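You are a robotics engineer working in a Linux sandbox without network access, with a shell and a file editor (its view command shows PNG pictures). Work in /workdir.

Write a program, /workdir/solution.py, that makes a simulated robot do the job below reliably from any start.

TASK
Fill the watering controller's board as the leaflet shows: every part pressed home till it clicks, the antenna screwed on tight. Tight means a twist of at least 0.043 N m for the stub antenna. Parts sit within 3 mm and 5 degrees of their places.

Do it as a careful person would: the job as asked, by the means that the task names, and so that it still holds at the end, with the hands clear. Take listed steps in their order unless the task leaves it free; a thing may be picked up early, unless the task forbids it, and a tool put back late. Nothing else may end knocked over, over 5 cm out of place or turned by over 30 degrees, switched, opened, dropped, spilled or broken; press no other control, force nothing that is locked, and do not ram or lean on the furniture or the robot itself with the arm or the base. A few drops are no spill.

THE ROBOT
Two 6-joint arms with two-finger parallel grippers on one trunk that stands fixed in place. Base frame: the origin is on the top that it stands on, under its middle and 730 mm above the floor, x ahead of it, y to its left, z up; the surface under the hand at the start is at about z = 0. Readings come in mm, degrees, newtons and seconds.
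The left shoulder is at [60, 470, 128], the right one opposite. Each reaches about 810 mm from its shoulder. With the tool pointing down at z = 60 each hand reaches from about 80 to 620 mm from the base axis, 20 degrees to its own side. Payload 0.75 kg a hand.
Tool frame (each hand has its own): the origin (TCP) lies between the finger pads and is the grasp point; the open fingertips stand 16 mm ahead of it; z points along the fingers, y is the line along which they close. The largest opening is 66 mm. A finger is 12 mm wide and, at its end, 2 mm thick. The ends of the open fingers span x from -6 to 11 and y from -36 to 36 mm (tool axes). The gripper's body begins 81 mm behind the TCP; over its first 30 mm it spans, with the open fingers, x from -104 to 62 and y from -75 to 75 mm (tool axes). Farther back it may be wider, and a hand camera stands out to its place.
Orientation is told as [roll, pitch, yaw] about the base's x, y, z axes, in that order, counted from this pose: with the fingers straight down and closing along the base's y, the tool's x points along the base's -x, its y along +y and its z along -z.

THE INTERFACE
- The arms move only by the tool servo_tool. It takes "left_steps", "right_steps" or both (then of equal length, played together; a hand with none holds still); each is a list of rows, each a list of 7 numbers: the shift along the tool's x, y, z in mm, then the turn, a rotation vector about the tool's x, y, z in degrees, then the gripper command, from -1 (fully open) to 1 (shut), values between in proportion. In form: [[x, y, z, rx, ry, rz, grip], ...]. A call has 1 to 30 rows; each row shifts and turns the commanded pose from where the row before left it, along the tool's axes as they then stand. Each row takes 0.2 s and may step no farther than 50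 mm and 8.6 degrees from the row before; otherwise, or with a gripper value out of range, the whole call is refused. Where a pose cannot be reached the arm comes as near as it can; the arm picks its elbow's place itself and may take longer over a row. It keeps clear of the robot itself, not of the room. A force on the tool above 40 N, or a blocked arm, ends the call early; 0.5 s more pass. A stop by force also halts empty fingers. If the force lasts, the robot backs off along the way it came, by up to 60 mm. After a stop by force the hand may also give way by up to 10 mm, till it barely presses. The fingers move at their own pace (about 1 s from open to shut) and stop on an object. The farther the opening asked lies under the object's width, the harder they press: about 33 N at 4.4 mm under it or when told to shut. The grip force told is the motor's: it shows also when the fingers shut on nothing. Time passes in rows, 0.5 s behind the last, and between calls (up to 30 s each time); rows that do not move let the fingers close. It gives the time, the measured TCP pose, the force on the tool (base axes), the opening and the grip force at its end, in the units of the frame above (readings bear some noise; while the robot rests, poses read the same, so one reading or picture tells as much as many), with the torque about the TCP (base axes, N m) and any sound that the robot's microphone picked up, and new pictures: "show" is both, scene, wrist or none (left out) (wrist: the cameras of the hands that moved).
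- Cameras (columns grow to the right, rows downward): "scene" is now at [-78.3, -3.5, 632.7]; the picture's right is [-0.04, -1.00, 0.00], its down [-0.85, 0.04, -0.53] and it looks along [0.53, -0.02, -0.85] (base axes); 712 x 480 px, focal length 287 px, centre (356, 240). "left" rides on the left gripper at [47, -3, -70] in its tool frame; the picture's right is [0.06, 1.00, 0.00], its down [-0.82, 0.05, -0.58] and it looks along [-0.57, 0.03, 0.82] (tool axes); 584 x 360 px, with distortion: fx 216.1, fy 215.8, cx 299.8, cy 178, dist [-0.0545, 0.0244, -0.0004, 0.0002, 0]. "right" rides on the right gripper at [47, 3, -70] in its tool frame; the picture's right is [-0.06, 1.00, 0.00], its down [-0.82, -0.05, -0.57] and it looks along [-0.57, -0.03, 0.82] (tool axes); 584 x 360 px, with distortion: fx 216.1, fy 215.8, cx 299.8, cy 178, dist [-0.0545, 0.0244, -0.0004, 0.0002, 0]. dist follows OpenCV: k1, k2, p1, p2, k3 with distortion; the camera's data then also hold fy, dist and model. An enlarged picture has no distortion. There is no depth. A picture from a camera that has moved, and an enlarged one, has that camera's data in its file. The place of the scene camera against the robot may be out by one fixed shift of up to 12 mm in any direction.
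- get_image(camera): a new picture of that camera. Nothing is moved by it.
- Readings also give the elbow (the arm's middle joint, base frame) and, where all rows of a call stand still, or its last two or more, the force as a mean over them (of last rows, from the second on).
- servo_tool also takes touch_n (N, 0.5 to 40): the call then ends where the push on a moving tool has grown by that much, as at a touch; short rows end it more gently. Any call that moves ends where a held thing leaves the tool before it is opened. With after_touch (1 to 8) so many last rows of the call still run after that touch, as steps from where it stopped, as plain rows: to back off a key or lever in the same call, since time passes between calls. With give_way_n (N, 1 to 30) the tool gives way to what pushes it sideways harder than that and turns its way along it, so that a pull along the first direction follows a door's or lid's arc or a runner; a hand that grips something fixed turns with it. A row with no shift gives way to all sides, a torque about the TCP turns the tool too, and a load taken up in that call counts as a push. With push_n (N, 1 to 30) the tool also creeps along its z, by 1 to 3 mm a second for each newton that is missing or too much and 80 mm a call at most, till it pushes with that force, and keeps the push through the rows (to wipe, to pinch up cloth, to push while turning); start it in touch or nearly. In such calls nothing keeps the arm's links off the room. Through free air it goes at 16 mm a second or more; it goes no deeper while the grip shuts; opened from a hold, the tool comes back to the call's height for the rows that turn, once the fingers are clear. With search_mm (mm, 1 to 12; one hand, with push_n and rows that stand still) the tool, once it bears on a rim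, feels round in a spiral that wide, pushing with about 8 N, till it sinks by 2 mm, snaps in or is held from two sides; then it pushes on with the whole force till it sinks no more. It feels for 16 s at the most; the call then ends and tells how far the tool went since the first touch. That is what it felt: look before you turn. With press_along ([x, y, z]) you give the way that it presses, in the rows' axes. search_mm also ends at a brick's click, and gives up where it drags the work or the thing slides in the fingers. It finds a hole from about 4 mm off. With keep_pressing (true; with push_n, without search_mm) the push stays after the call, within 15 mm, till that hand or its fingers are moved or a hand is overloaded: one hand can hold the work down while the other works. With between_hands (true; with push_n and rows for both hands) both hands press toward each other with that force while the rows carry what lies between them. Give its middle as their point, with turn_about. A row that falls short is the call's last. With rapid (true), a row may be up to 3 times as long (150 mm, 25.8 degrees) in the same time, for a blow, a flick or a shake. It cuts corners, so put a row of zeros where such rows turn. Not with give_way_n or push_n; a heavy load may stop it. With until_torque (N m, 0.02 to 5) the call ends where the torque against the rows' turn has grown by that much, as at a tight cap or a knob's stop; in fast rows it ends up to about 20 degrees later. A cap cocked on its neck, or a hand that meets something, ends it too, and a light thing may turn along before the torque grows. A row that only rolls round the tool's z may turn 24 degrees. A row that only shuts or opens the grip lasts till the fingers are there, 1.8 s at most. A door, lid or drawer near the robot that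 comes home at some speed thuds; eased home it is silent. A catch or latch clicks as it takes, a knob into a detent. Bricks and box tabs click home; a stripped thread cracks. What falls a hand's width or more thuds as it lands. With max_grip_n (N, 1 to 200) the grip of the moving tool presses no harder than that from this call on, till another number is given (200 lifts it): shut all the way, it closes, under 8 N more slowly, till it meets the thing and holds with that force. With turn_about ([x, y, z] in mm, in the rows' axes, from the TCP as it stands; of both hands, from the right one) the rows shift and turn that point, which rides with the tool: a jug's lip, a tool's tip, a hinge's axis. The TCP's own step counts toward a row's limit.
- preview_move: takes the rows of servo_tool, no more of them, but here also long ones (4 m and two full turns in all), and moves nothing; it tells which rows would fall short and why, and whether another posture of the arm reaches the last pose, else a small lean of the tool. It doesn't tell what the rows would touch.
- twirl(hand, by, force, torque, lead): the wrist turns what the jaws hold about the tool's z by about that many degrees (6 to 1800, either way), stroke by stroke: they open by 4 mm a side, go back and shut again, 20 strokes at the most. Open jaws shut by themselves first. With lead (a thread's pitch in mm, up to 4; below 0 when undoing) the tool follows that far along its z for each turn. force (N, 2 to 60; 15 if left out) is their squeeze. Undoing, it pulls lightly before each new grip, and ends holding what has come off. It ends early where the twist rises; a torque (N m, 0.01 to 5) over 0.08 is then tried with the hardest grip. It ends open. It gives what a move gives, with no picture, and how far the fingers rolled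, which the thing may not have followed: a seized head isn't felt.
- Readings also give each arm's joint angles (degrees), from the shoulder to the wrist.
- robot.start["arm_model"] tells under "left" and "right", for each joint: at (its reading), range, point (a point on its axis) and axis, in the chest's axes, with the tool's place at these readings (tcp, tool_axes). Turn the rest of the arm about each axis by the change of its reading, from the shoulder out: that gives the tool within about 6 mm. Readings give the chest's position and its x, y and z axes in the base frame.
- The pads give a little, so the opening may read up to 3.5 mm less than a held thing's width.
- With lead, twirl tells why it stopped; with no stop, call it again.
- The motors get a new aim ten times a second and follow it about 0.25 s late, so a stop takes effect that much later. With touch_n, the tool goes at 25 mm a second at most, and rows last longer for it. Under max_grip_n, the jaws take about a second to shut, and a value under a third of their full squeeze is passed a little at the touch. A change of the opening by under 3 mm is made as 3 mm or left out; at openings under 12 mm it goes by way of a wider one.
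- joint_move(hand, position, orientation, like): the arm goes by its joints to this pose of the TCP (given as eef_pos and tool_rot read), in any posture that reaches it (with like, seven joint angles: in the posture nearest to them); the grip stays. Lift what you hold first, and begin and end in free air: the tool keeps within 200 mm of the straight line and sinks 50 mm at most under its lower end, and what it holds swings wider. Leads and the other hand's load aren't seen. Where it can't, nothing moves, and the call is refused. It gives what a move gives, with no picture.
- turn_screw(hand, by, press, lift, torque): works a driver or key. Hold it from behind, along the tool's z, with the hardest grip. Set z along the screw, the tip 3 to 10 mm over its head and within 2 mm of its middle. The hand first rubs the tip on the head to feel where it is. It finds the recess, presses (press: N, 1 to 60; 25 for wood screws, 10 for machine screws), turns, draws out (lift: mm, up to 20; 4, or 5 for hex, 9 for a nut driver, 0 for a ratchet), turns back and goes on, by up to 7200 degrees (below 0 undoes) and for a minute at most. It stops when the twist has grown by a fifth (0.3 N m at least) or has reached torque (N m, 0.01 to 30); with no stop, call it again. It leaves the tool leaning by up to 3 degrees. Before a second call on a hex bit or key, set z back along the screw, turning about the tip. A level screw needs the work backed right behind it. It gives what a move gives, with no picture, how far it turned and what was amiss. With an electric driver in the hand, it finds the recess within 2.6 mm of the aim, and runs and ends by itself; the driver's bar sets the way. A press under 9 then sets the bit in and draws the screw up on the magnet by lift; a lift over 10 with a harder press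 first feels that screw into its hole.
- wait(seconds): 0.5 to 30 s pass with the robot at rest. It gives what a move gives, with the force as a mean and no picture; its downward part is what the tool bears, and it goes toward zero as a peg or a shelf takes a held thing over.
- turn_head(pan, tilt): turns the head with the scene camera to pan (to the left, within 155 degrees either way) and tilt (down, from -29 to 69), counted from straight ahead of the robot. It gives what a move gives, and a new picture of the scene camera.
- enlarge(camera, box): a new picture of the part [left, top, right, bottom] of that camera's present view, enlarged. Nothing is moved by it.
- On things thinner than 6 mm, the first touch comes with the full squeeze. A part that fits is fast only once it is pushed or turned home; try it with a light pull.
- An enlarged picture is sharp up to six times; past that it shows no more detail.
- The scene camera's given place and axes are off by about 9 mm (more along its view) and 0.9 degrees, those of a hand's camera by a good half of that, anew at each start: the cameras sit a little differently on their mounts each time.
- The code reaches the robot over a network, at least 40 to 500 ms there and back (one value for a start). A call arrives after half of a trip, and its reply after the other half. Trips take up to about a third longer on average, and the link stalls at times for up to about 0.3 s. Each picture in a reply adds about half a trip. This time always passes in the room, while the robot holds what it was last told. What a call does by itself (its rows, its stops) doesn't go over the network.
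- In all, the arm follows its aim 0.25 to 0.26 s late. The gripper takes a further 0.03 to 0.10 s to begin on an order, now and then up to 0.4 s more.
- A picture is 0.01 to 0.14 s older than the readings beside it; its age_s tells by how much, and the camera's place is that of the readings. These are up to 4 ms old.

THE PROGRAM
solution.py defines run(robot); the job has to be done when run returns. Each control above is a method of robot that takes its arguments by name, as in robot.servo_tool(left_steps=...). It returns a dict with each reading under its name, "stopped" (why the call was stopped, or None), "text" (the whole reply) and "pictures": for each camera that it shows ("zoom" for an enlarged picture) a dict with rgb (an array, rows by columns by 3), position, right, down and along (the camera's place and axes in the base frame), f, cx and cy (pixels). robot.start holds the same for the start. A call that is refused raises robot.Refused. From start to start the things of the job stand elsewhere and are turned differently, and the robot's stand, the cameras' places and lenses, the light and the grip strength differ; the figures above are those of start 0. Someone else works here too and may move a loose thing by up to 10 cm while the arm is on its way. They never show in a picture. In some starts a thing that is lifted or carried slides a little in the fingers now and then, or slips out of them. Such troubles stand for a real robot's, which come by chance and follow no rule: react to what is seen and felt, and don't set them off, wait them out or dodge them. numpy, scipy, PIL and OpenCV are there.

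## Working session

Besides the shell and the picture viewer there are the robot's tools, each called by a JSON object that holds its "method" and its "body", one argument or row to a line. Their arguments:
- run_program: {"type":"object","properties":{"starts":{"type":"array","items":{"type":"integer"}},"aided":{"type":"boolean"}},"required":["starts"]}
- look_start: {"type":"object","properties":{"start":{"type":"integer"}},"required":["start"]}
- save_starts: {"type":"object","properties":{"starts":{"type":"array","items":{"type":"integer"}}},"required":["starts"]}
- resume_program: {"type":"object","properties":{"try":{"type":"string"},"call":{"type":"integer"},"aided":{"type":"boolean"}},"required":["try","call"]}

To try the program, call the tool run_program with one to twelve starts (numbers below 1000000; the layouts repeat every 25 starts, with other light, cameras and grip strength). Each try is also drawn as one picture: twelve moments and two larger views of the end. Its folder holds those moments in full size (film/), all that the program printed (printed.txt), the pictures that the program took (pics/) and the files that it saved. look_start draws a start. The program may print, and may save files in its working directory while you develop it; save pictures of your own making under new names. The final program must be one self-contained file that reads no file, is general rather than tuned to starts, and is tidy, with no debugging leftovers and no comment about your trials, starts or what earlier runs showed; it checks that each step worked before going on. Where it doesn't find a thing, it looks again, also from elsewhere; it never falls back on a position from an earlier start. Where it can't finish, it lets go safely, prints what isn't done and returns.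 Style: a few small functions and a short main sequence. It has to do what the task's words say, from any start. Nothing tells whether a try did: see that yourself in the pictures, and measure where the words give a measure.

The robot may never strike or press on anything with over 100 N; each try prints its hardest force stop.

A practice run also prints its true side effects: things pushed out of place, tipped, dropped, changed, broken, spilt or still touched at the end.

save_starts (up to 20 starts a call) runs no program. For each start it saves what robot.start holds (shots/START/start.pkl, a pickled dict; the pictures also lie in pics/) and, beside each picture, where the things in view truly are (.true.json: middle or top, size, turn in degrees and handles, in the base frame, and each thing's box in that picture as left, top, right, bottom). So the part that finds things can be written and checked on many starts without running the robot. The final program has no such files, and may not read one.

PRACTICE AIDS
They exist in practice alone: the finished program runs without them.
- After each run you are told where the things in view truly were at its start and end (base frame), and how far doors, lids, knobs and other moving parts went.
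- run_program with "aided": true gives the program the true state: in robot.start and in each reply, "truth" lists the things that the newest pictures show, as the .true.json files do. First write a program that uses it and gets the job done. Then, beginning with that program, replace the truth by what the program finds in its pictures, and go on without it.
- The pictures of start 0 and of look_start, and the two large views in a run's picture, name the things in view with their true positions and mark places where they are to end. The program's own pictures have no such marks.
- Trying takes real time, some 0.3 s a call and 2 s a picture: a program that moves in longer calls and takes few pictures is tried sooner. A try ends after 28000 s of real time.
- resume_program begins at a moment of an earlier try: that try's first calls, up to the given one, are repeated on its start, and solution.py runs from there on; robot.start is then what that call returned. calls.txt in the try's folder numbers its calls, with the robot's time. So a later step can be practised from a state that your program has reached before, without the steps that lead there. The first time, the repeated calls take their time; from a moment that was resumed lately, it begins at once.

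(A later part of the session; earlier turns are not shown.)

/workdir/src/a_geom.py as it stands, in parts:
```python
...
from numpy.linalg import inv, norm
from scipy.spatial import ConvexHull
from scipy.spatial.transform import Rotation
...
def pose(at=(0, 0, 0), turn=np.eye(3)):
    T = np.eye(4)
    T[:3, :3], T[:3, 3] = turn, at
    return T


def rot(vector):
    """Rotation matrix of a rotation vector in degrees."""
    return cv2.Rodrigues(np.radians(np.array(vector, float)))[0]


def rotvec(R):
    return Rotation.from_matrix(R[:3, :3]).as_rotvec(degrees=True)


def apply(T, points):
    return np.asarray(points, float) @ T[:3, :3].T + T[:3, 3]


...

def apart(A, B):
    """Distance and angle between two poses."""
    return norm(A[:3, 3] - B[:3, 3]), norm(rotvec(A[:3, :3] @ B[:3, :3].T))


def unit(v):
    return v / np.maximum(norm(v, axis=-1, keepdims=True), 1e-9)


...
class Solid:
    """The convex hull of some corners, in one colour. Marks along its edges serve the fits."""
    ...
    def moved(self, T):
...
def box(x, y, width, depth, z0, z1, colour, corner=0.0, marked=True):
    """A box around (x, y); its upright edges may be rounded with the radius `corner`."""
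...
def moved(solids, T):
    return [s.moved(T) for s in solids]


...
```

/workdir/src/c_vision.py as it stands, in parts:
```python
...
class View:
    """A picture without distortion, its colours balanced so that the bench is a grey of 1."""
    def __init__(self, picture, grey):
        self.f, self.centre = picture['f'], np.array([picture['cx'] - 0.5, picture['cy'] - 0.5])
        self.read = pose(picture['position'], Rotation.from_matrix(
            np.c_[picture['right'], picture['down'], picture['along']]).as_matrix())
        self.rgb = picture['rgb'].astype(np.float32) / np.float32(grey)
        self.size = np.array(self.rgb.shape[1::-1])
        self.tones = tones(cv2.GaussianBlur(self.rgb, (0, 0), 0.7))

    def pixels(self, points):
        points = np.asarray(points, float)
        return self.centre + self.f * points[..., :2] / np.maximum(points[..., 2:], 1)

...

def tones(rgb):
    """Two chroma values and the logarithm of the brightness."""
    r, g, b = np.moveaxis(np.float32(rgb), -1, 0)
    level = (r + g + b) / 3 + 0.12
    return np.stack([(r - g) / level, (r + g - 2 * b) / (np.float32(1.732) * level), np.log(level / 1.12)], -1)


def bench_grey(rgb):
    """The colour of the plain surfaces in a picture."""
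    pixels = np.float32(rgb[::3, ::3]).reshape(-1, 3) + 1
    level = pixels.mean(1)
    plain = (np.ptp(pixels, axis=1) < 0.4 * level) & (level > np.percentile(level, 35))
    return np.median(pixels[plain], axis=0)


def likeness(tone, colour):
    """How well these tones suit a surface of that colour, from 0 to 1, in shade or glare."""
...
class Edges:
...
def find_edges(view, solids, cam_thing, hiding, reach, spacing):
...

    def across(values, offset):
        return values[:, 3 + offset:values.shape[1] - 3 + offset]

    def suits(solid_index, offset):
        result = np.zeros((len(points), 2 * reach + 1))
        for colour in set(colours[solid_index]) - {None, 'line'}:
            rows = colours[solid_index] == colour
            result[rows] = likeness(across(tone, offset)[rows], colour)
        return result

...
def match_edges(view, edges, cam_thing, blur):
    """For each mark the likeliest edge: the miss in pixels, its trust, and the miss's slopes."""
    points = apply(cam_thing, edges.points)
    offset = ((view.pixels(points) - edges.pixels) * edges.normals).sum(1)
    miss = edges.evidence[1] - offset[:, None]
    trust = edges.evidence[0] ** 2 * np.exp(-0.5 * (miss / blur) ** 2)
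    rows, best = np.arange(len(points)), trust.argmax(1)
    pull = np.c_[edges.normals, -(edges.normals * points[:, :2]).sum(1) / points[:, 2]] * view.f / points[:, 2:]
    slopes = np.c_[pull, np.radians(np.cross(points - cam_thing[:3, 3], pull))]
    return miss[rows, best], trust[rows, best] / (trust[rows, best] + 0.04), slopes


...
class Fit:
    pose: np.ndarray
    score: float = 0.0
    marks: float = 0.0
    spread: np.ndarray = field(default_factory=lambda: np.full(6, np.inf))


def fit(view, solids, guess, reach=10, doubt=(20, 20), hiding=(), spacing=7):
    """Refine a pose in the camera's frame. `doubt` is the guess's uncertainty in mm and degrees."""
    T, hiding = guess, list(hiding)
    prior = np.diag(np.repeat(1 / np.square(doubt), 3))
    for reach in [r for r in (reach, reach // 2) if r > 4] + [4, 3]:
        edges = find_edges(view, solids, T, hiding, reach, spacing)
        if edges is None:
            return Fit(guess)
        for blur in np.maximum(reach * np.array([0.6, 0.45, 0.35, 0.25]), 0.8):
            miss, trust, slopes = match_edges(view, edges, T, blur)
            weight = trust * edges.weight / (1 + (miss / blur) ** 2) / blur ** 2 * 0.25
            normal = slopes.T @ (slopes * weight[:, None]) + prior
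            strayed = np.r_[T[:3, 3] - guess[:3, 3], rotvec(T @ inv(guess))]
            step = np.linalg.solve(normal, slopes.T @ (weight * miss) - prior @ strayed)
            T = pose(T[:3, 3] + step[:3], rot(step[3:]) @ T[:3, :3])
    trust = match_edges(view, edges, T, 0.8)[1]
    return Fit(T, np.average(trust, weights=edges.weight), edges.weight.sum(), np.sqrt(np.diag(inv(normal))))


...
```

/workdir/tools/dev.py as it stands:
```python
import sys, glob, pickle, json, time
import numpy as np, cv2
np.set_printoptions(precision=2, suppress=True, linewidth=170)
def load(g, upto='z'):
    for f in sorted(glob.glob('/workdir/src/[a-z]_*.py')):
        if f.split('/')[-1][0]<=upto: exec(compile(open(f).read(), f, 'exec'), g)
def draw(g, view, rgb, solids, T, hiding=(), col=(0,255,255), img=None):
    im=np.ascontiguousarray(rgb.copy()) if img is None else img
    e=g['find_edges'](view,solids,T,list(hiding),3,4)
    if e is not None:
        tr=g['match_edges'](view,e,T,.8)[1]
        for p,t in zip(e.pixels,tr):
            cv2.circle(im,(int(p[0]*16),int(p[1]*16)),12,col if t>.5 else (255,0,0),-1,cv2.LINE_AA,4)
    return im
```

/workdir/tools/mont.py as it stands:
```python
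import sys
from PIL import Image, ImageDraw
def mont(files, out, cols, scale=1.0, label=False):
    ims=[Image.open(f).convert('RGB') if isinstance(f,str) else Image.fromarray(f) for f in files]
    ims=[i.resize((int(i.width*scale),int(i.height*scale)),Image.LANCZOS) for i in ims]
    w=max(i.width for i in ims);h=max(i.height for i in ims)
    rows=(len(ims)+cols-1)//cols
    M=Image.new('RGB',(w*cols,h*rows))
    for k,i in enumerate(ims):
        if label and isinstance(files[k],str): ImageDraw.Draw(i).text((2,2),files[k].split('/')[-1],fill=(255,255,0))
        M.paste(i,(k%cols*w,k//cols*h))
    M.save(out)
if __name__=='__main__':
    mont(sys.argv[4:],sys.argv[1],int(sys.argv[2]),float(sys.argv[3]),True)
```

View /workdir/tmp/a.png

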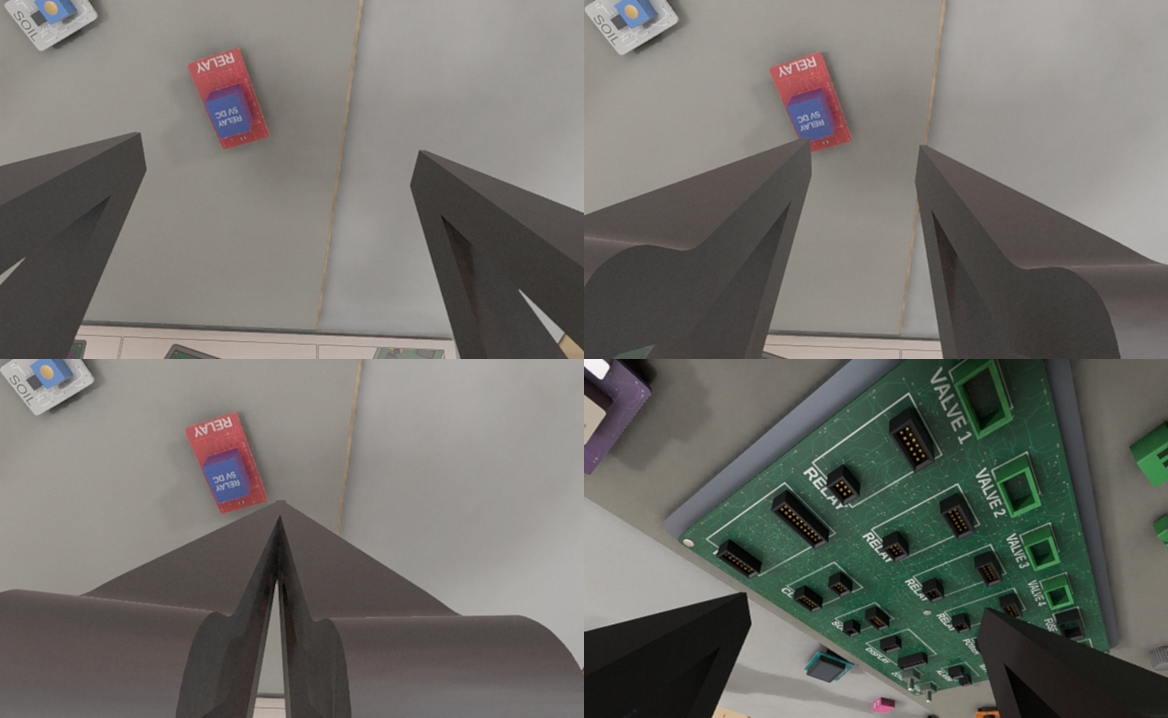

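```bash
cd /workdir; grep -o "carrier board[^;]*" truth_all.txt | head -3; sed -n 1,3p truth_all.txt | cut -c1-400
cat > src/d_kine.py <<'E'


# ---------------------------------------------------------------- the arms' kinematics

SIDES = {'left': -1, 'right': 1}
DOWN = np.diag([-1.0, 1, -1])
UP = np.array([0, 0, 1.0])
UPPER_ARM, CRANK, FOREARM, HAND = 305.94, 11.31, 300.0, 199.8
LIMITS = np.array([[-175, -104, 2, -175, -105, -175], [175, 70, 178, 175, 126, 175]])


def shoulder(side):
    return np.array([60, -470 * side, 128.0])


def links(q, side):
    """The elbow, the wrist and the tool's pose at these joint angles."""
    swing = rot([0, 0, side * q[0]])
    elbow = shoulder(side) + swing @ rot([0, q[1] + CRANK, 0])[:, 2] * UPPER_ARM
    forearm = swing @ rot([0, q[1] + q[2], 0])
    wrist = elbow + FOREARM * forearm[:, 2]
    R = forearm @ rot([0, 0, side * q[3]]) @ rot([0, q[4], 0]) @ rot([0, 0, side * q[5]])
    return elbow, wrist, pose(wrist + HAND * R[:, 2], R)


def forward(q, side):
    return links(q, side)[2]


def inverse(T, side):
    """Joint angles for tool poses, elbow up and wrist bent down; NaN where out of reach."""
    R = T[..., :3, :3]
    x, y, z = np.moveaxis(T[..., :3, 3] - HAND * R[..., 2] - shoulder(side), -1, 0)
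    swing, span, slope = np.arctan2(y, x), np.sqrt(x * x + y * y + z * z), np.arctan2(np.hypot(x, y), z)
    with np.errstate(invalid='ignore'):
        upper = slope - np.arccos((UPPER_ARM ** 2 + span ** 2 - FOREARM ** 2) / (2 * UPPER_ARM * span))
        fore = slope + np.arccos((FOREARM ** 2 + span ** 2 - UPPER_ARM ** 2) / (2 * FOREARM * span))
    cs, ss, cf, sf = np.cos(swing), np.sin(swing), np.cos(fore), np.sin(fore)
    axes = np.stack([cs * cf, ss * cf, -sf, -ss, cs, 0 * cs, cs * sf, ss * sf, cf], -1)
    M = axes.reshape(R.shape) @ R
    crank = np.radians(CRANK)
    return np.degrees(np.stack([
        side * swing, upper - crank, fore - upper + crank, side * np.arctan2(M[..., 1, 2], M[..., 0, 2]),
        np.arccos(np.clip(M[..., 2, 2], -1, 1)), side * np.arctan2(M[..., 2, 1], -M[..., 2, 0])], -1))
E
cat > tools/build.py <<'E'
import sys,glob
# build.py UPTO [extra files]: concatenate src modules up to a letter, plus extras, into solution.py
txt=''.join(open(f).read() for f in sorted(glob.glob('/workdir/src/[a-z]_*.py')) if f.split('/')[-1][0]<=sys.argv[1])
txt+=''.join('\n\n'+open(f).read() for f in sys.argv[2:])
open('/workdir/solution.py','w').write(txt); compile(txt,'s','exec'); print(txt.count('\n'),'lines')
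E
mkdir -p exp; cat > exp/servo.py <<'E'
import pickle
def run(robot):
    log=[]; rng=np.random.default_rng(int(abs(robot.start['left_eef_pos'][0]*10)))
    def q_of(r,h): return inverse(pose(r[h+'_eef_pos'],Rotation.from_euler('xyz',r[h+'_tool_rot'],degrees=True).as_matrix()@DOWN),SIDES[h])
    def jm(h,q):
        T=forward(q,SIDES[h])
        return robot.joint_move(hand=h,position=T[:3,3].tolist(),orientation=Rotation.from_matrix(T[:3,:3]@DOWN).as_euler('xyz',degrees=True).tolist(),like=np.insert(q,2,0).tolist())
    for h in SIDES: jm(h,inverse(pose([250,-520*SIDES[h],330],DOWN),SIDES[h]))
    for h,s in SIDES.items():
        n=0
        while n<7:
            T=pose([rng.uniform(130,480),-s*rng.uniform(-50,400),rng.uniform(110,140)],rot(rng.normal(size=3)*[18,18,0])@rot([0,0,rng.uniform(-180,180)])@DOWN)
            q=inverse(T,s)
            if not((q>LIMITS[0]+15)&(q<LIMITS[1]-10)).all() or T[2,2]>-.77 or q[2]<28: continue
            try: r=jm(h,q)
            except robot.Refused as e: print(e); continue
            n+=1; log.append((h,'jm',q.copy(),q_of(r,h),r['time'],r[h+'_force']))
            q0=q.copy()
            for k in range(9):
                if k in(0,5):
                    r=robot.wait(seconds=2); log.append((h,'wait',q.copy(),q_of(r,h),r['time'],r[h+'_force']))
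                q1=q0+rng.uniform(-1,1,6)*[1,2.2,2,1.3,1.3,1.3]
                m=int(rng.choice([1,3,6])); rows=[]
                for i in range(m):
                    d=inv(forward(q+(q1-q)*i/m,s))@forward(q+(q1-q)*(i+1)/m,s); rows.append([*d[:3,3],*rotvec(d),-1])
                if m==1 and (norm(rows[0][:3])>45 or norm(rows[0][3:6])>8): continue
                if k%3==2:
                    r=jm(h,q1); tag='jm2'
                else:
                    r=robot.servo_tool(**{h+'_steps':rows}); tag='rows%d'%m
                q=q1; log.append((h,tag,q.copy(),q_of(r,h),r['time'],r[h+'_force']))
                if r['stopped']: print(r['stopped'])
        jm(h,inverse(pose([250,-520*s,330],DOWN),s))
    pickle.dump(log,open('servo.pkl','wb'))
E
python tools/build.py d exp/servo.py; cat > tmp/t2.py <<'E'
import sys; sys.path.insert(0,'tools')
from dev import *
load(globals(),'d')
for s in (-1,1):
    q=np.array([50,20,60,30,70,-120.]); print(inverse(forward(q,s),s), inverse(np.stack([forward(q,s)]*2),s).shape)
E
python tmp/t2.py
```

```text
carrier board        [329.0, -65.0, 26.0] [286.0, 200.0, 30.0] -90.0 0 [11.0, 41.0] 
carrier board        [278.0, -15.0, 26.0] [286.0, 200.0, 30.0] -90.0 0 [11.0, 41.0] 
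carrier board        [328.0, 35.0, 26.0] [286.0, 200.0, 30.0] -90.0 0 [11.0, 41.0] 
--- 0
  alarm buzzer         [280.0, -312.0, 21.0] [32.0, 22.0, 20.0] 159.0 0 [11.0, 31.0] 
  carrier board        [329.0, -65.0, 26.0] [286.0, 200.0, 30.0] -90.0 0 [11.0, 41.0] 
560 lines
[  50.   20.   60.   30.   70. -120.] (2, 6)
[  50.   20.   60.   30.   70. -120.] (2, 6)
```

{"method": "run_program", "body": {
  "starts": [1,3]
}}

```text
start 1: the program ran to its end; ended at 256 s after 172 calls; force stops 0; side effects: none; picture: runs/009_start1/film.png
truly, at the start (base frame, mm): carrier board middle [278.0, -15.0, 26.0], turned -90.0 degrees; valve relay middle [339.0, 161.0, 23.0], turned -100.0 degrees; terminal block middle [420.0, -197.0, 17.0], turned 122.0 degrees; valve relay middle [291.0, 233.0, 23.0], turned 127.0 degrees; terminal block middle [466.0, -5.0, 17.0], turned 16.0 degrees; valve relay middle [302.0, 328.0, 23.0], turned 145.0 degrees; terminal block middle [411.0, -86.0, 17.0], turned -114.0 degrees; valve relay middle [433.0, 145.0, 23.0], turned -133.0 degrees; terminal block middle [452.0, -126.0, 17.0], turned -139.0 degrees; power module middle [462.0, -218.0, 23.0], turned 5.0 degrees; wireless board middle [131.0, -24.0, 9.0], turned -139.0 degrees; main controller middle [127.0, 159.0, 10.0], turned 123.0 degrees; timer board middle [189.0, 380.0, 20.0], turned 93.0 degrees; soil sensor board middle [180.0, 267.0, 21.0], turned -32.0 degrees; display module middle [116.0, -168.0, 8.0], turned -169.0 degrees; alarm buzzer middle [246.0, -207.0, 21.0], turned 96.0 degrees
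truly, at the end (base frame, mm): carrier board middle [278.0, -15.0, 26.0], turned -90.0 degrees; valve relay middle [339.0, 161.0, 23.0], turned -100.0 degrees; terminal block middle [420.0, -197.0, 17.0], turned 122.0 degrees; valve relay middle [291.0, 233.0, 23.0], turned 127.0 degrees; terminal block middle [466.0, -5.0, 17.0], turned 16.0 degrees; valve relay middle [302.0, 328.0, 23.0], turned 145.0 degrees; terminal block middle [411.0, -86.0, 17.0], turned -114.0 degrees; valve relay middle [433.0, 145.0, 23.0], turned -133.0 degrees; terminal block middle [452.0, -126.0, 17.0], turned -139.0 degrees; power module middle [462.0, -218.0, 23.0], turned 5.0 degrees; wireless board middle [131.0, -24.0, 9.0], turned -139.0 degrees; main controller middle [127.0, 159.0, 10.0], turned 123.0 degrees; timer board middle [189.0, 380.0, 20.0], turned 93.0 degrees; soil sensor board middle [180.0, 267.0, 21.0], turned -32.0 degrees; display module middle [116.0, -168.0, 8.0], turned -169.0 degrees; alarm buzzer middle [246.0, -207.0, 21.0], turned 96.0 degrees

start 3: the program ran to its end; ended at 252 s after 171 calls; force stops 0; side effects: none; picture: runs/009_start3/film.png
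truly, at the start (base frame, mm): carrier board middle [278.0, -15.0, 26.0], turned -90.0 degrees; valve relay middle [304.0, 177.0, 23.0], turned -95.0 degrees; terminal block middle [447.0, 15.0, 17.0], turned 136.0 degrees; valve relay middle [174.0, 241.0, 23.0], turned -27.0 degrees; terminal block middle [460.0, -22.0, 17.0], turned 136.0 degrees; valve relay middle [265.0, 300.0, 23.0], turned 32.0 degrees; terminal block middle [392.0, 195.0, 17.0], turned -9.0 degrees; valve relay middle [446.0, 150.0, 23.0], turned 20.0 degrees; terminal block middle [469.0, -98.0, 17.0], turned 35.0 degrees; power module middle [320.0, -220.0, 23.0], turned 38.0 degrees; wireless board middle [115.0, -219.0, 9.0], turned -136.0 degrees; main controller middle [118.0, 63.0, 9.0], turned 12.0 degrees; timer board middle [137.0, 326.0, 9.0], turned -13.0 degrees; soil sensor board middle [262.0, 373.0, 21.0], turned 60.0 degrees; display module middle [110.0, -299.0, 8.0], turned 20.0 degrees; alarm buzzer middle [269.0, -347.0, 21.0], turned -18.0 degrees
truly, at the end (base frame, mm): carrier board middle [278.0, -15.0, 26.0], turned -90.0 degrees; valve relay middle [304.0, 177.0, 23.0], turned -95.0 degrees; terminal block middle [447.0, 15.0, 17.0], turned 136.0 degrees; valve relay middle [174.0, 241.0, 23.0], turned -27.0 degrees; terminal block middle [460.0, -22.0, 17.0], turned 136.0 degrees; valve relay middle [265.0, 300.0, 23.0], turned 32.0 degrees; terminal block middle [392.0, 195.0, 17.0], turned -9.0 degrees; valve relay middle [446.0, 150.0, 23.0], turned 20.0 degrees; terminal block middle [469.0, -98.0, 17.0], turned 35.0 degrees; power module middle [320.0, -220.0, 23.0], turned 38.0 degrees; wireless board middle [115.0, -219.0, 9.0], turned -136.0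 degrees; main controller middle [118.0, 63.0, 9.0], turned 12.0 degrees; timer board middle [137.0, 326.0, 9.0], turned -13.0 degrees; soil sensor board middle [262.0, 373.0, 21.0], turned 60.0 degrees; display module middle [110.0, -299.0, 8.0], turned 20.0 degrees; alarm buzzer middle [269.0, -347.0, 21.0], turned -18.0 degrees
```

```bash
cd /workdir; cat > tmp/servo_fit.py <<'E'
import sys; sys.path.insert(0,'tools')
from dev import *
load(globals(),'d')
L=pickle.load(open('runs/009_start1/servo.pkl','rb'))
prev=None
for h,tag,qc,q,t,F in L[:36]:
    if prev is None or tag=='jm': print(tag,q.round(),'err',q-qc,'t',t)
    else: print('  %-6s'%tag,'dcmd',qc-prev[0],'err',q-qc,'dt %.1f'%(t-prev[2]))
    prev=(qc,q,t)
E
python tmp/servo_fit.py
```

```text
jm [ 45.   1. 109.  -3.  66. 137.] err [ 0.05  0.14 -0.1  -0.08  0.32 -0.14] t 6.9
  wait   dcmd [0. 0. 0. 0. 0. 0.] err [ 0.01  0.2  -0.04 -0.08  0.34 -0.18] dt 2.6
  rows1  dcmd [-0.63 -1.21 -1.75  1.14  1.01  0.98] err [ 0.29  1.22  1.22 -0.4  -0.26 -0.02] dt 0.8
  rows1  dcmd [ 1.26  0.54  1.44 -0.13  0.19 -0.82] err [-0.31  0.61  0.33 -0.06 -0.38  0.28] dt 0.9
  jm2    dcmd [-1.04  2.17  0.44  0.03 -2.37 -1.32] err [0.01 0.1  0.02 0.13 0.31 0.13] dt 0.8
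  rows3  dcmd [ 0.11 -1.88 -0.18 -2.32  0.2   1.54] err [-0.17  1.48  0.21  0.25  0.23 -0.33] dt 1.2
  rows1  dcmd [-0.06  2.31 -0.01  0.57  1.67  0.72] err [-0.04  0.21  0.29 -0.12  0.19 -0.23] dt 0.8
  wait   dcmd [0. 0. 0. 0. 0. 0.] err [-0.07  0.26  0.21 -0.04  0.28 -0.19] dt 2.6
  jm2    dcmd [-0.36 -1.41  0.5   0.49 -1.33 -1.05] err [ 0.02  1.57 -0.14 -0.01  0.46 -0.15] dt 0.9
  rows3  dcmd [ 1.36  1.54 -2.26 -0.43 -0.3  -1.25] err [-0.23 -0.03  0.97  0.16  0.22  0.13] dt 1.2
  rows1  dcmd [-0.52 -1.59  0.49 -0.39  0.09  1.31] err [ 0.13  1.35  0.46  0.02  0.13 -0.04] dt 0.8
  jm2    dcmd [-0.88 -0.06  3.24  1.7   2.   -0.93] err [-0.01  1.28 -0.09  0.01 -0.15 -0.02] dt 0.9
jm [ 18.   3. 110.  23.  81. 131.] err [ 0.28  0.34  0.61 -0.58 -0.1   0.41] t 21.7
  wait   dcmd [0. 0. 0. 0. 0. 0.] err [ 0.14  0.36  0.52 -0.38 -0.06  0.05] dt 2.6
  rows3  dcmd [-0.63  2.09 -0.14 -0.06  0.79 -0.97] err [ 0.18  0.04  0.56 -0.25 -0.16  0.33] dt 1.2
  rows1  dcmd [ 0.8  -0.75  1.19 -0.3  -0.48  2.07] err [-0.3   0.82  0.03  0.06  0.14 -0.69] dt 0.8
  jm2    dcmd [ 0.45 -0.55  0.41  0.91 -0.84 -2.23] err [-0.15  1.36 -0.09 -0.27  0.33  0.07] dt 0.9
  rows6  dcmd [-0.81  1.35  0.08  0.01 -0.47  1.25] err [ 0.19  0.09  0.17 -0.22  0.14 -0.31] dt 1.8
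  rows1  dcmd [-0.33 -3.43 -0.31 -0.06 -0.02 -0.25] err [ 0.18  1.25  0.48 -0.16  0.13  0.03] dt 0.8
  wait   dcmd [0. 0. 0. 0. 0. 0.] err [ 0.04  1.12  0.44 -0.18  0.17  0.03] dt 2.6
  jm2    dcmd [ 1.17  1.51 -1.37  0.23  1.31 -0.7 ] err [-0.16 -0.08  1.02 -0.25 -0.46 -0.03] dt 0.8
  rows6  dcmd [ 0.36 -2.15  0.75 -1.28 -1.38  0.08] err [-0.16  1.45  0.    0.16  0.08 -0.09] dt 1.9
  rows6  dcmd [-1.69  0.64 -1.39 -0.19  1.47  0.51] err [ 0.12  0.85  0.82 -0.01 -0.21 -0.14] dt 1.8
  jm2    dcmd [ 0.91  2.07 -0.69  1.99 -0.4   1.31] err [-0.11 -0.01  0.9  -0.38  0.05 -0.07] dt 0.8
jm [ 47.  13. 100. -20.  96. -58.] err [-0.27  0.13  0.81  0.44 -0.33  0.13] t 41.0
  wait   dcmd [0. 0. 0. 0. 0. 0.] err [-0.25  0.13  0.75  0.4  -0.35  0.13] dt 2.6
  rows1  dcmd [ 0.62 -1.44  1.53 -0.57  0.42  0.76] err [-0.09  1.63 -0.2   0.38 -0.12 -0.23] dt 0.8
  rows6  dcmd [-1.15  3.48 -0.7   1.67 -1.16  0.28] err [ 0.29  0.18  0.64  0.01  0.02 -0.12] dt 1.8
  jm2    dcmd [ 0.92 -1.9   0.71 -2.35  0.03 -0.05] err [-0.14  1.71 -0.2   0.24  0.03  0.05] dt 0.9
  rows3  dcmd [ 0.23  1.36 -0.17  0.05  1.66 -1.7 ] err [-0.09  0.36  0.1   0.14 -0.23  0.13] dt 1.2
  rows6  dcmd [-0.43 -2.69 -2.47  1.07 -1.41  0.81] err [0.23 1.62 0.61 0.08 0.13 0.05] dt 1.8
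  wait   dcmd [0. 0. 0. 0. 0. 0.] err [0.2  1.52 0.51 0.15 0.01 0.07] dt 2.6
  jm2    dcmd [-0.65 -0.14  1.22 -0.95 -0.2  -0.81] err [ 0.08  1.34  0.06  0.19 -0.07  0.07] dt 0.8
  rows3  dcmd [ 0.91  0.99 -1.24  0.29  0.54  0.66] err [-0.19  0.32  0.78  0.   -0.36 -0.27] dt 1.3
  rows6  dcmd [-0.11  1.64  1.73  0.71  0.39  1.19] err [ 0.13  0.31 -0.18  0.18 -0.06 -0.07] dt 1.8
  jm2    dcmd [-0.82 -3.15 -0.22  0.31  0.09 -2.31] err [ 0.02  1.38  0.13  0.11 -0.18  0.28] dt 0.9
```

```bash
cd /workdir; cat > tmp/servo_fit.py <<'E'
import sys; sys.path.insert(0,'tools')
from dev import *
load(globals(),'d')
from scipy.optimize import least_squares
def loads(q,s):
    e,w,T=links(q,s); o=shoulder(s); fwd=rot([0,0,s*q[0]])[:,0]; c=w+90*T[:3,2]
    # levers (m) about shoulder / elbow / roll / pitch
    ax=[rot([0,0,s*q[0]])[:,1]]*2+[unit(w-e),rot([0,0,s*q[0]])@rot([0,q[1]+q[2],0])@rot([0,0,s*q[3]])[:,1]]
    tq=lambda p,o,a:np.cross(p-o,[0,0,-1e-3])@a
    return np.array([0,tq(e,o,ax[0])*.9+tq(w,o,ax[0])*.5+tq(c,o,ax[0]),tq(w,e,ax[0])*.5+tq(c,e,ax[0]),s*tq(c,w,ax[2]),tq(c,w,ax[3]),0])
for st in (1,3):
  L=pickle.load(open(f'runs/009_start{st}/servo.pkl','rb'))
  for h in SIDES:
    s=SIDES[h]; R=[l for l in L if l[0]==h]
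    G=np.array([loads(l[2],s) for l in R]); QC=np.array([l[2] for l in R]); Q=np.array([l[3] for l in R])
    def sim(p,j,closed=False):
        a,b,c,k,d=p; out=[]; e=0
        for i in range(len(R)):
            dq=QC[i,j]-QC[i-1,j] if i else 0
            sag=a*G[i,j]; band=b+c*abs(G[i,j])
            if closed and i: e=Q[i-1,j]-QC[i-1,j]-a*G[i-1,j]
            e=np.clip(e-dq*(1-k),-band,band)*(1-d*(R[i][1]=='wait')); out.append(e+sag)
        return np.array(out)
    E=np.zeros_like(Q); E2=E.copy()
    for j in range(6):
        o=least_squares(lambda p:np.r_[(sim(p,j)-(Q-QC)[:,j])[1:],(p-[0,.3,0,0,0])*.02],[1,.3,0,0.1,0.1]); E[:,j]=Q[:,j]-QC[:,j]-sim(o.x,j); E2[:,j]=Q[:,j]-QC[:,j]-sim(o.x,j,True)
        print(st,h,j,o.x,'rms %.2f closed %.2f'%(E[1:,j].std(),E2[1:,j].std()),'load',G[:,j].min().round(2),G[:,j].max().round(2))
    C=np.array([forward(q,s)[:3,3]-forward(q-e,s)[:3,3] for q,e in zip(Q,E)])[1:]
    print('   cart rms',C.std(0),'max',abs(C).max(0))
E
python tmp/servo_fit.py
```

```text
1 left 0 [ 0.    0.12 -0.   -1.18  0.35] rms 0.15 closed 0.15 load 0.0 0.0
1 left 1 [ 1.29  0.21  0.71 -0.05  0.07] rms 0.15 closed 0.12 load -0.04 0.69
1 left 2 [ 1.02  0.37  0.12 -0.05  0.43] rms 0.14 closed 0.13 load 0.33 0.47
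1 left 3 [ 4.38  0.16 -0.53  0.32  0.08] rms 0.15 closed 0.15 load -0.04 0.03
1 left 4 [ 2.75  0.2  -0.35  0.31  0.59] rms 0.15 closed 0.14 load -0.05 0.06
1 left 5 [ 0.14  0.15 -0.    0.69  0.1 ] rms 0.21 closed 0.23 load 0.0 0.0
   cart rms [0.58 0.69 0.89] max [1.82 2.28 5.87]
1 right 0 [0.   0.08 0.   0.07 0.52] rms 0.13 closed 0.13 load 0.0 0.0
1 right 1 [ 1.25  0.17  0.68 -0.07 -0.05] rms 0.18 closed 0.16 load 0.23 1.02
1 right 2 [ 1.04  0.84 -1.07 -0.08  0.27] rms 0.20 closed 0.20 load 0.39 0.45
1 right 3 [ 5.44  0.25 -3.56  0.33  0.5 ] rms 0.13 closed 0.14 load -0.01 0.03
1 right 4 [ 3.5   0.18 -0.25  0.48  0.14] rms 0.17 closed 0.17 load -0.05 0.03
1 right 5 [-0.    0.15 -0.    0.56 -0.12] rms 0.18 closed 0.18 load 0.0 0.0
   cart rms [0.85 0.73 1.01] max [4.17 1.83 4.24]
3 left 0 [ 0.    0.12 -0.    0.18  0.09] rms 0.10 closed 0.09 load 0.0 0.0
3 left 1 [ 1.26  0.25  0.63 -0.18  0.12] rms 0.14 closed 0.12 load 0.42 1.06
3 left 2 [ 0.94  0.68 -0.68 -0.4   0.1 ] rms 0.22 closed 0.21 load 0.39 0.46
3 left 3 [4.88 0.17 0.42 0.49 0.76] rms 0.11 closed 0.11 load -0.01 0.02
3 left 4 [2.33 0.21 0.83 0.29 0.53] rms 0.15 closed 0.15 load -0.03 0.01
3 left 5 [ 0.    0.14  0.    0.52 -0.59] rms 0.18 closed 0.17 load 0.0 0.0
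   cart rms [0.64 0.57 1.14] max [1.81 1.5  5.99]
3 right 0 [ 0.    0.16 -0.   -0.75  0.03] rms 0.10 closed 0.10 load 0.0 0.0
3 right 1 [ 1.25  0.06  0.9  -0.11  0.13] rms 0.16 closed 0.14 load 0.19 1.02
3 right 2 [ 1.03  1.45 -2.44  0.23  0.49] rms 0.20 closed 0.18 load 0.39 0.46
3 right 3 [ 3.95  0.18  0.72  0.47 -0.2 ] rms 0.13 closed 0.12 load -0.02 0.03
3 right 4 [2.71 0.18 0.02 0.5  0.6 ] rms 0.19 closed 0.20 load -0.04 0.02
3 right 5 [0.   0.19 0.   0.32 0.02] rms 0.20 closed 0.21 load 0.0 0.0
   cart rms [0.69 0.62 0.89] max [2.68 2.71 3.71]
```

```bash
cd /workdir; cat > tmp/cal_finger.py <<'E'
import sys; sys.path.insert(0,'tools')
from dev import *
from mont import mont
load(globals(),'d')
from scipy.optimize import least_squares
res=pickle.load(open('tmp/arm.pkl','rb'))
def diff(A,B): return np.r_[A[:3,3]-B[:3,3],rotvec(A@inv(B))]
def six(x): return pose(x[:3],rot(x[3:]))
arms=[]
for (st,h),rows in res.items():
    s=SIDES[h]; rows=[r for r in rows if r['score']>.6]
    for r in rows:
        q0=np.delete(r['r'][h+'_joint angles'],2)
        r['q']=least_squares(lambda q:np.r_[diff(forward(q,s),r['tool']),(q-q0)*.5],q0).x
    mount=inv(rows[0]['tool'])@rows[0]['read']
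    def f(x):
        return np.r_[np.ravel([diff(six(x[12:18])@forward(r['q']+x[:6],s)@mount@six(x[6:12]),r['cam'])*[1,1,1,4,4,4] for r in rows]),x*.1,x[12:18]*[0,0,0,5,5,1]]
    x=least_squares(f,np.zeros(18)).x
    P=pickle.load(open(f'runs/008_start{st}/data.pkl','rb'))
    F=[d for d in P['out'] if d['tag']=='finger' and d['hand']==h]
    grey=bench_grey(F[0]['pic']['rgb'])
    arms.append(dict(st=st,h=h,nom=mount,mount=mount@six(x[6:12]),views=[(View(d['pic'],grey),d['read'][h+'_finger_gap'],d['pic']['rgb']) for d in F[:4]]))
pickle.dump([(a['st'],a['h'],a['nom'],a['mount']) for a in arms],open('tmp/mounts.pkl','wb'))
def corners(p,g,s):
    zt,xa,xb,y0,t,yi,xc,xd,yo=p
    # tip rectangle, base rectangle at z=-20
    return np.array([(x,s*(g/2+y),z) for z,xs,ys in ((zt,(xa,xb),(y0,y0+t)),(-20,(xc,xd),(yi,yo))) for x in xs for y in ys])
p=np.array([16,-5,8,0,2,3,-16,19,17.])
C=np.zeros((len(arms),6))
def mnt(i,c): return six(c)@arms[i]['mount']
for it,reach in enumerate((30,20,12,6,4,3)):
    obs=[]
    for i,a in enumerate(arms):
        for v,g,_ in a['views']:
            sol=[Solid(corners(p,g,s),'dark') for s in(-1,1)]
            e=find_edges(v,sol,inv(mnt(i,C[i])),[],reach,5)
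            miss,tr,_=match_edges(v,e,inv(mnt(i,C[i])),reach*.6)
            k=e.source[:,0].astype(int); ends=np.array([sol[kk].ends[int(ed)] for kk,ed in zip(k,e.source[:,1])])
            ok=(e.points[:,2]>-17)
            obs.append((i,v,g,k[ok],ends[ok],e.source[ok,2],(e.pixels+e.normals*miss[:,None])[ok],e.normals[ok],(tr*e.weight)[ok]))
    def f(x):
        r=[]
        for i,v,g,k,ends,sh,px,n,w in obs:
            cs=np.array([corners(x[:9],g,s) for s in(-1,1)])
            pts=cs[k,ends[:,0]]*(1-sh[:,None])+cs[k,ends[:,1]]*sh[:,None]
            r.append(((v.pixels(apply(inv(mnt(i,x[9+6*i:15+6*i])),pts))-px)*n).sum(1)*np.sqrt(w))
        return np.r_[np.concatenate(r),(x[9:].reshape(-1,6)*[3,3,3,6,6,.5]).ravel(),(x[:9]-[16,-5,8,0,2,3,-16,19,17.])*.1]
    o=least_squares(f,np.r_[p,C.ravel()],loss='soft_l1',f_scale=max(reach*.2,.5)); p=o.x[:9]; C=o.x[9:].reshape(-1,6)
    print(reach,p,np.median(abs(o.fun)))
print(C)
ims=[]
for i in (0,3):
    for v,g,rgb in arms[i]['views'][::3]:
        ims.append(draw(globals(),v,np.uint8(255*(rgb/255)**.6),[Solid(corners(p,g,s),'dark') for s in(-1,1)],inv(mnt(i,C[i])))[100:])
mont(ims,'tmp/a.png',2)
E
time python tmp/cal_finger.py
```

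```text
30 [ 15.59  -1.67   8.83  -0.01   0.91   4.23 -16.21  16.43  15.18] 0.6739140041369488
20 [ 15.99  -1.57   8.72  -0.05   1.04   3.73 -14.83  15.65  17.63] 0.27775388475870355
12 [ 15.82  -1.47   8.61  -0.09   1.47   3.64 -14.58  15.53  17.98] 0.16771150363210283
6 [ 15.85  -1.44   8.57  -0.09   1.56   3.63 -14.55  15.53  17.96] 0.14147455523652702
4 [ 15.89  -1.44   8.56  -0.08   1.57   3.62 -14.53  15.54  17.94] 0.13659381168128326
3 [ 15.91  -1.44   8.55  -0.08   1.57   3.62 -14.53  15.54  17.93] 0.13407028464273082
[[-0.08  0.08  0.24  0.08  0.    0.71]
 [ 0.02 -0.08 -0.31  0.02  0.04 -0.06]
 [-0.07  0.06 -0.    0.01  0.06  0.74]
 [ 0.1  -0.02  0.86 -0.08 -0.02 -0.48]
 [-0.02  0.03 -0.04  0.02  0.04  0.85]
 [ 0.12 -0.2   0.09 -0.01 -0.04  0.65]
 [-0.09  0.05 -0.07  0.04  0.02 -0.53]
 [ 0.02 -0.03 -0.24 -0.04 -0.08 -1.67]]
real	0m8.354s
user	0m10.662s
sys	0m0.449s
```

View /workdir/tmp/a.png

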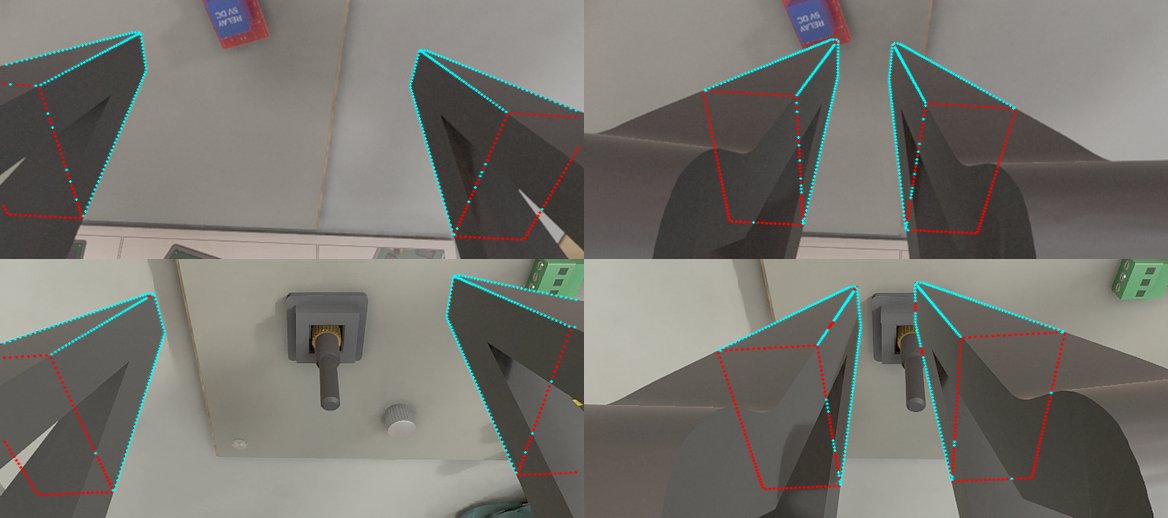

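```bash
cd /workdir
python - <<'E'
import re
s=open('/workdir/src/c_vision.py').read()
s=s.replace("""    spread: np.ndarray = field(default_factory=lambda: np.full(6, np.inf))
""","""    spread: np.ndarray = field(default_factory=lambda: 1e4 * np.eye(6))  # covariance of `offset`
""").replace("np.sqrt(np.diag(inv(normal))))","inv(normal))").replace("""            strayed = np.r_[T[:3, 3] - guess[:3, 3], rotvec(T @ inv(guess))]
            step = np.linalg.solve(normal, slopes.T @ (weight * miss) - prior @ strayed)
""","""            step = np.linalg.solve(normal, slopes.T @ (weight * miss) - prior @ offset(T, guess))
""").replace("""    def across(values, offset):
        return values[:, 3 + offset:values.shape[1] - 3 + offset]

    def suits(solid_index, offset):""","""    def across(values, by):
        return values[:, 3 + by:values.shape[1] - 3 + by]

    def suits(solid_index, by):""").replace("likeness(across(tone, offset)[rows]","likeness(across(tone, by)[rows]").replace("""    offset = ((view.pixels(points) - edges.pixels) * edges.normals).sum(1)
    miss = edges.evidence[1] - offset[:, None]""","""    miss = edges.evidence[1] - ((view.pixels(points) - edges.pixels) * edges.normals).sum(1)[:, None]""")
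open('/workdir/src/c_vision.py','w').write(s)
s=open('/workdir/src/a_geom.py').read()
s=s.replace('''def apart(A, B):
    """Distance and angle between two poses."""
    return norm(A[:3, 3] - B[:3, 3]), norm(rotvec(A[:3, :3] @ B[:3, :3].T))
''','''def offset(A, B):
    """The shift and the turn that take pose B to pose A."""
    return np.r_[A[:3, 3] - B[:3, 3], rotvec(A[:3, :3] @ B[:3, :3].T)]


def nudged(T, by):
    return pose(T[:3, 3] + by[:3], rot(by[3:]) @ T[:3, :3])


def apart(A, B):
    """Distance and angle between two poses."""
    return norm(offset(A, B).reshape(2, 3), axis=1)
''').replace("from scipy.spatial import ConvexHull","from scipy.optimize import least_squares\nfrom scipy.spatial import ConvexHull")
open('/workdir/src/a_geom.py','w').write(s)
E
cat >> src/d_kine.py <<'E'


def slack(q, side):
    """How far gravity bends each joint, and how far friction lets it trail its aim."""
    elbow, wrist, T = links(q, side)
    hand, origin = wrist + 90 * T[:3, 2], shoulder(side)
    hinge, roll = rot([0, 0, side * q[0]])[:, 1], unit(wrist - elbow)

    def lever(point, pivot, axis):
        return np.cross(point - pivot, -UP) @ axis / 1000

    upper = 0.9 * lever(elbow, origin, hinge) + 0.5 * lever(wrist, origin, hinge) + lever(hand, origin, hinge)
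    fore = 0.5 * lever(wrist, elbow, hinge) + lever(hand, elbow, hinge)
    sag = [0, 1.26 * upper, fore, 4.5 * side * lever(hand, wrist, roll),
           2.8 * lever(hand, wrist, unit(np.cross(roll, T[:3, 2]))), 0]
    return np.array(sag), np.array([0.15, 0.2 + 0.7 * abs(upper), 0.45, 0.18, 0.2, 0.17])


# ---------------------------------------------------------------- the gripper's shape

TIP = np.array([3.55, 0, 15.9])  # middle of the fingers' end edges


def finger(gap, way, *sections):
    return Solid([(x, way * (gap / 2 + y), z) for z, xs, ys in sections for x in xs for y in ys], 'dark')


def fingers(gap):
    end, back = (15.9, (-1.44, 8.55), (-0.08, 1.5)), (-42, (-23, 20), (5.9, 28))
    return [finger(gap, way, end, back) for way in (-1, 1)]


def finger_roots(gap):
    return [finger(gap, way, (-28, (-18, 18), (4, 22)), (-40, (-30, 30), (4, 28)), (-78, (-30, 30), (4, 30)))
            for way in (-1, 1)]


HAND_BODY = [box(0, 0, 42, 152, -101, -76, 'dark'), box(51, 0, 26, 32, -95, -66, 'dark'),
             Solid([(x, y, z) for x, z in ((-30, -100), (-106, -98), (-116, -112), (-75, -140), (-30, -135))
                    for y in (-26, 26)], 'dark'),
             box(0, 0, 84, 84, -235, -85, 'dark', 25)]
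E
cat > src/e_robot.py <<'E'


# ---------------------------------------------------------------- the robot

class Trouble(Exception):
    """A step did not go as planned."""


class Rig:
    """The link to the robot, with its newest readings."""

    def __init__(self, robot):
        self.robot, self.readings = robot, dict(robot.start)
        self.lenses = dict(robot.start['pictures'])
        self.greys = {camera: bench_grey(picture['rgb']) for camera, picture in self.lenses.items()}

    def call(self, name, **arguments):
        try:
            reply = getattr(self.robot, name)(**arguments)
        except self.robot.Refused as refusal:
            raise Trouble(f'{name} was refused: {refusal}')
        self.readings.update(reply)
        return reply

    def zoom(self, camera, point, focal):
        """An enlarged view around a point in the camera's frame, with about that focal length."""
        lens = self.lenses[camera]
        size = np.array(lens['rgb'].shape[1::-1])
        half = size / 2 * min(lens['f'] / focal, 1)
        middle = np.clip([lens['cx'], lens['cy']] + lens['f'] * point[:2] / point[2], half, size - half)
        reply = self.call('enlarge', camera=camera, box=[*map(float, np.r_[middle - half, middle + half])])
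        return View(reply['pictures']['zoom'], self.greys[camera])


class Arm:
    """One arm. Poses are true ones in the world; joint angles are as the motors read them."""

    def __init__(self, rig, hand):
        self.rig, self.hand, self.side = rig, hand, SIDES[hand]
        self.base, self.zero = np.eye(4), np.zeros(6)
        self.mount = inv(self.read_pose) @ camera_pose(rig.lenses[hand])
        self.aim, self.trail, self.grip = None, np.zeros(6), -1.0

    def reading(self, name):
        return self.rig.readings[f'{self.hand}_{name}']

    @property
    def read_pose(self):
        turn = Rotation.from_euler('xyz', self.reading('tool_rot'), degrees=True).as_matrix()
        return pose(self.reading('eef_pos'), turn @ DOWN)

    @property
    def q(self):
        q, coarse = inverse(self.read_pose, self.side), np.delete(self.reading('joint angles'), 2)
        return q if (abs(q - coarse) < 2).all() else coarse

    @property
    def tool(self):
        return self.tool_at(self.q)

    @property
    def camera(self):
        return self.tool @ self.mount

    def tool_at(self, q):
        return self.base @ forward(q + self.zero, self.side)

    def joints(self, T):
        return inverse(inv(self.base) @ T, self.side) - self.zero

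    def reaches(self, T):
        """Whether the poses lie well inside the joints' ranges and off the stretched postures."""
        q = self.joints(T)
        return ((q > [-30, -60, 20, -120, 15, -171]) & (q < [150, 66, 165, 120, 122, 171])).all(-1)

    def look(self, point, focal):
        return self.rig.zoom(self.hand, apply(inv(self.camera), point), focal)

    def own_fingers(self):
        """The fingers in the camera's frame."""
        gap = self.reading('finger_gap')
        return moved(fingers(gap + 0.0) + finger_roots(gap), inv(self.mount))

    def jump(self, q):
        """Go by the joints, through free air."""
        sag, band = slack(q, self.side)
        self.trail = np.clip((q - self.q) / band / 2, -1, 1)
        aim = q - sag + band * self.trail
        T = forward(aim, self.side)
        angles = Rotation.from_matrix(T[:3, :3] @ DOWN).as_euler('xyz', degrees=True)
        self.aim = None
        reply = self.rig.call('joint_move', hand=self.hand, position=T[:3, 3].tolist(),
                              orientation=angles.tolist(), like=np.insert(aim, 2, 0).tolist())
        if reply['stopped']:
            raise Trouble(reply['stopped'])
        self.aim = aim

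    def servo(self, steps, **options):
        """Play steps of the tool (shift and turn) with the present grip; tells why it stopped."""
        rows = [[*map(float, step), self.grip] for step in steps]
        return self.rig.call('servo_tool', **{f'{self.hand}_steps': rows}, **options)

    def follow(self, path, **options):
        """Lead the joints along a path, aiming off by what they will sag and trail."""
        q = self.q
        sag, band = slack(q, self.side)
        surplus = 0 if self.aim is None else self.aim - (q - sag + band * self.trail)
        aim, known, steps = q - sag + band * self.trail + surplus, self.aim is not None, []
        for target in path:
            sag, band = slack(target, self.side)
            way = np.clip((target - q) / 0.12, -1, 1) ** 3
            self.trail = self.trail * (1 - abs(way)) + way
            surplus = surplus * np.exp(-(np.abs(target - q).max() / 3) ** 2)
            q, last, aim = target, aim, target - sag + band * self.trail + surplus
            steps += steps_between(forward(last, self.side), forward(aim, self.side))
        self.aim = None
        for first in range(0, len(steps), 30):
            reply = self.servo(steps[first:first + 30], **options)
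            if reply['stopped']:
                raise Trouble(reply['stopped'])
        self.aim = aim if known else None

    def line(self, start, end, pace):
        """Joint angles along the straight way between two poses, `pace` mm apart."""
        length, angle = apart(start, end)
        count = int(max(length / pace, angle / 6)) + 1
        path = self.joints(np.array([nudged(start, offset(end, start) * k / count) for k in range(1, count + 1)]))
        if np.isnan(path).any():
            raise Trouble('the way leads out of reach')
        return list(path)

    def glide(self, T, pace=20, **options):
        self.follow(self.line(self.tool, T, pace), **options)

    def miss(self, T):
        """How far the fingertips are from where this pose has them."""
        return apply(self.tool, TIP) - apply(T, TIP)

    def settle(self, T, within, tries=4):
        for _ in range(tries):
            if norm(self.miss(T)) < within:
                break
            self.glide(T)

    def set_gap(self, gap):
        self.grip = float(np.clip(1 - gap / 33, -1, 1))
        return self.servo([np.zeros(6)])


def steps_between(A, B):
    """Equal steps from one pose to another, each short enough for one row."""
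    length, angle = apart(A, B)
    count = int(max(length / 48, angle / 8.4)) + 1
    poses = [nudged(A, offset(B, A) * k / count) for k in range(count + 1)]
    return [offset(inv(a) @ b, np.eye(4)) for a, b in zip(poses, poses[1:])]
E
python - <<'E'
s=open('/workdir/src/c_vision.py').read()
s=s.replace("""        self.read = pose(picture['position'], Rotation.from_matrix(
            np.c_[picture['right'], picture['down'], picture['along']]).as_matrix())
""","""        self.read = camera_pose(picture)
""").replace('''def tones(rgb):''','''def camera_pose(picture):
    axes = np.c_[picture['right'], picture['down'], picture['along']]
    return pose(picture['position'], Rotation.from_matrix(axes).as_matrix())


def tones(rgb):''')
open('/workdir/src/c_vision.py','w').write(s)
E
cat > tmp/t2.py <<'E'
import sys; sys.path.insert(0,'tools')
from dev import *
from mont import mont
load(globals(),'e')
ims=[]
for st in (0,2,4,8):
    P=pickle.load(open(f'runs/008_start{st}/data.pkl','rb'))
    S=pickle.load(open(f'shots/{st}/start.pkl','rb'))
    print(st,[ (c,bench_grey(p['rgb'])) for c,p in S['pictures'].items()], [bench_grey(d['pic']['rgb']) for d in P['out'] if d['tag'] in('finger',)][::5],bench_grey(P['out'][0]['pic']['rgb']))
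    if st in(0,4): ims+=[d['pic']['rgb'] for d in P['out'] if d['tag']=='tile'][::-1][:0]
P=pickle.load(open(f'runs/008_start4/data.pkl','rb'))
T=[d['pic']['rgb'] for d in P['out'] if d['tag']=='tile']
mont(T[3:]+T[:3],'tmp/a.png',3,.75)
E
python tmp/t2.py
```

```text
0 [('scene', array([131., 127., 115.], dtype=float32)), ('right', array([147., 146., 130.], dtype=float32)), ('left', array([116., 113., 104.], dtype=float32))] [array([108., 103.,  97.], dtype=float32), array([111., 109.,  96.], dtype=float32)] [131. 129. 118.]
2 [('scene', array([137., 130., 117.], dtype=float32)), ('right', array([140., 138., 121.], dtype=float32)), ('left', array([148., 149., 134.], dtype=float32))] [array([97., 97., 85.], dtype=float32), array([122., 120., 107.], dtype=float32)] [134. 128. 115.]
4 [('scene', array([122., 128., 121.], dtype=float32)), ('right', array([142., 147., 137.], dtype=float32)), ('left', array([164., 169., 161.], dtype=float32))] [array([123., 125., 117.], dtype=float32), array([123., 126., 117.], dtype=float32)] [133. 141. 137.]
8 [('scene', array([129., 133., 126.], dtype=float32)), ('right', array([140., 141., 131.], dtype=float32)), ('left', array([113., 118., 111.], dtype=float32))] [array([93., 95., 89.], dtype=float32), array([100.,  99.,  92.], dtype=float32)] [134. 139. 136.]
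```

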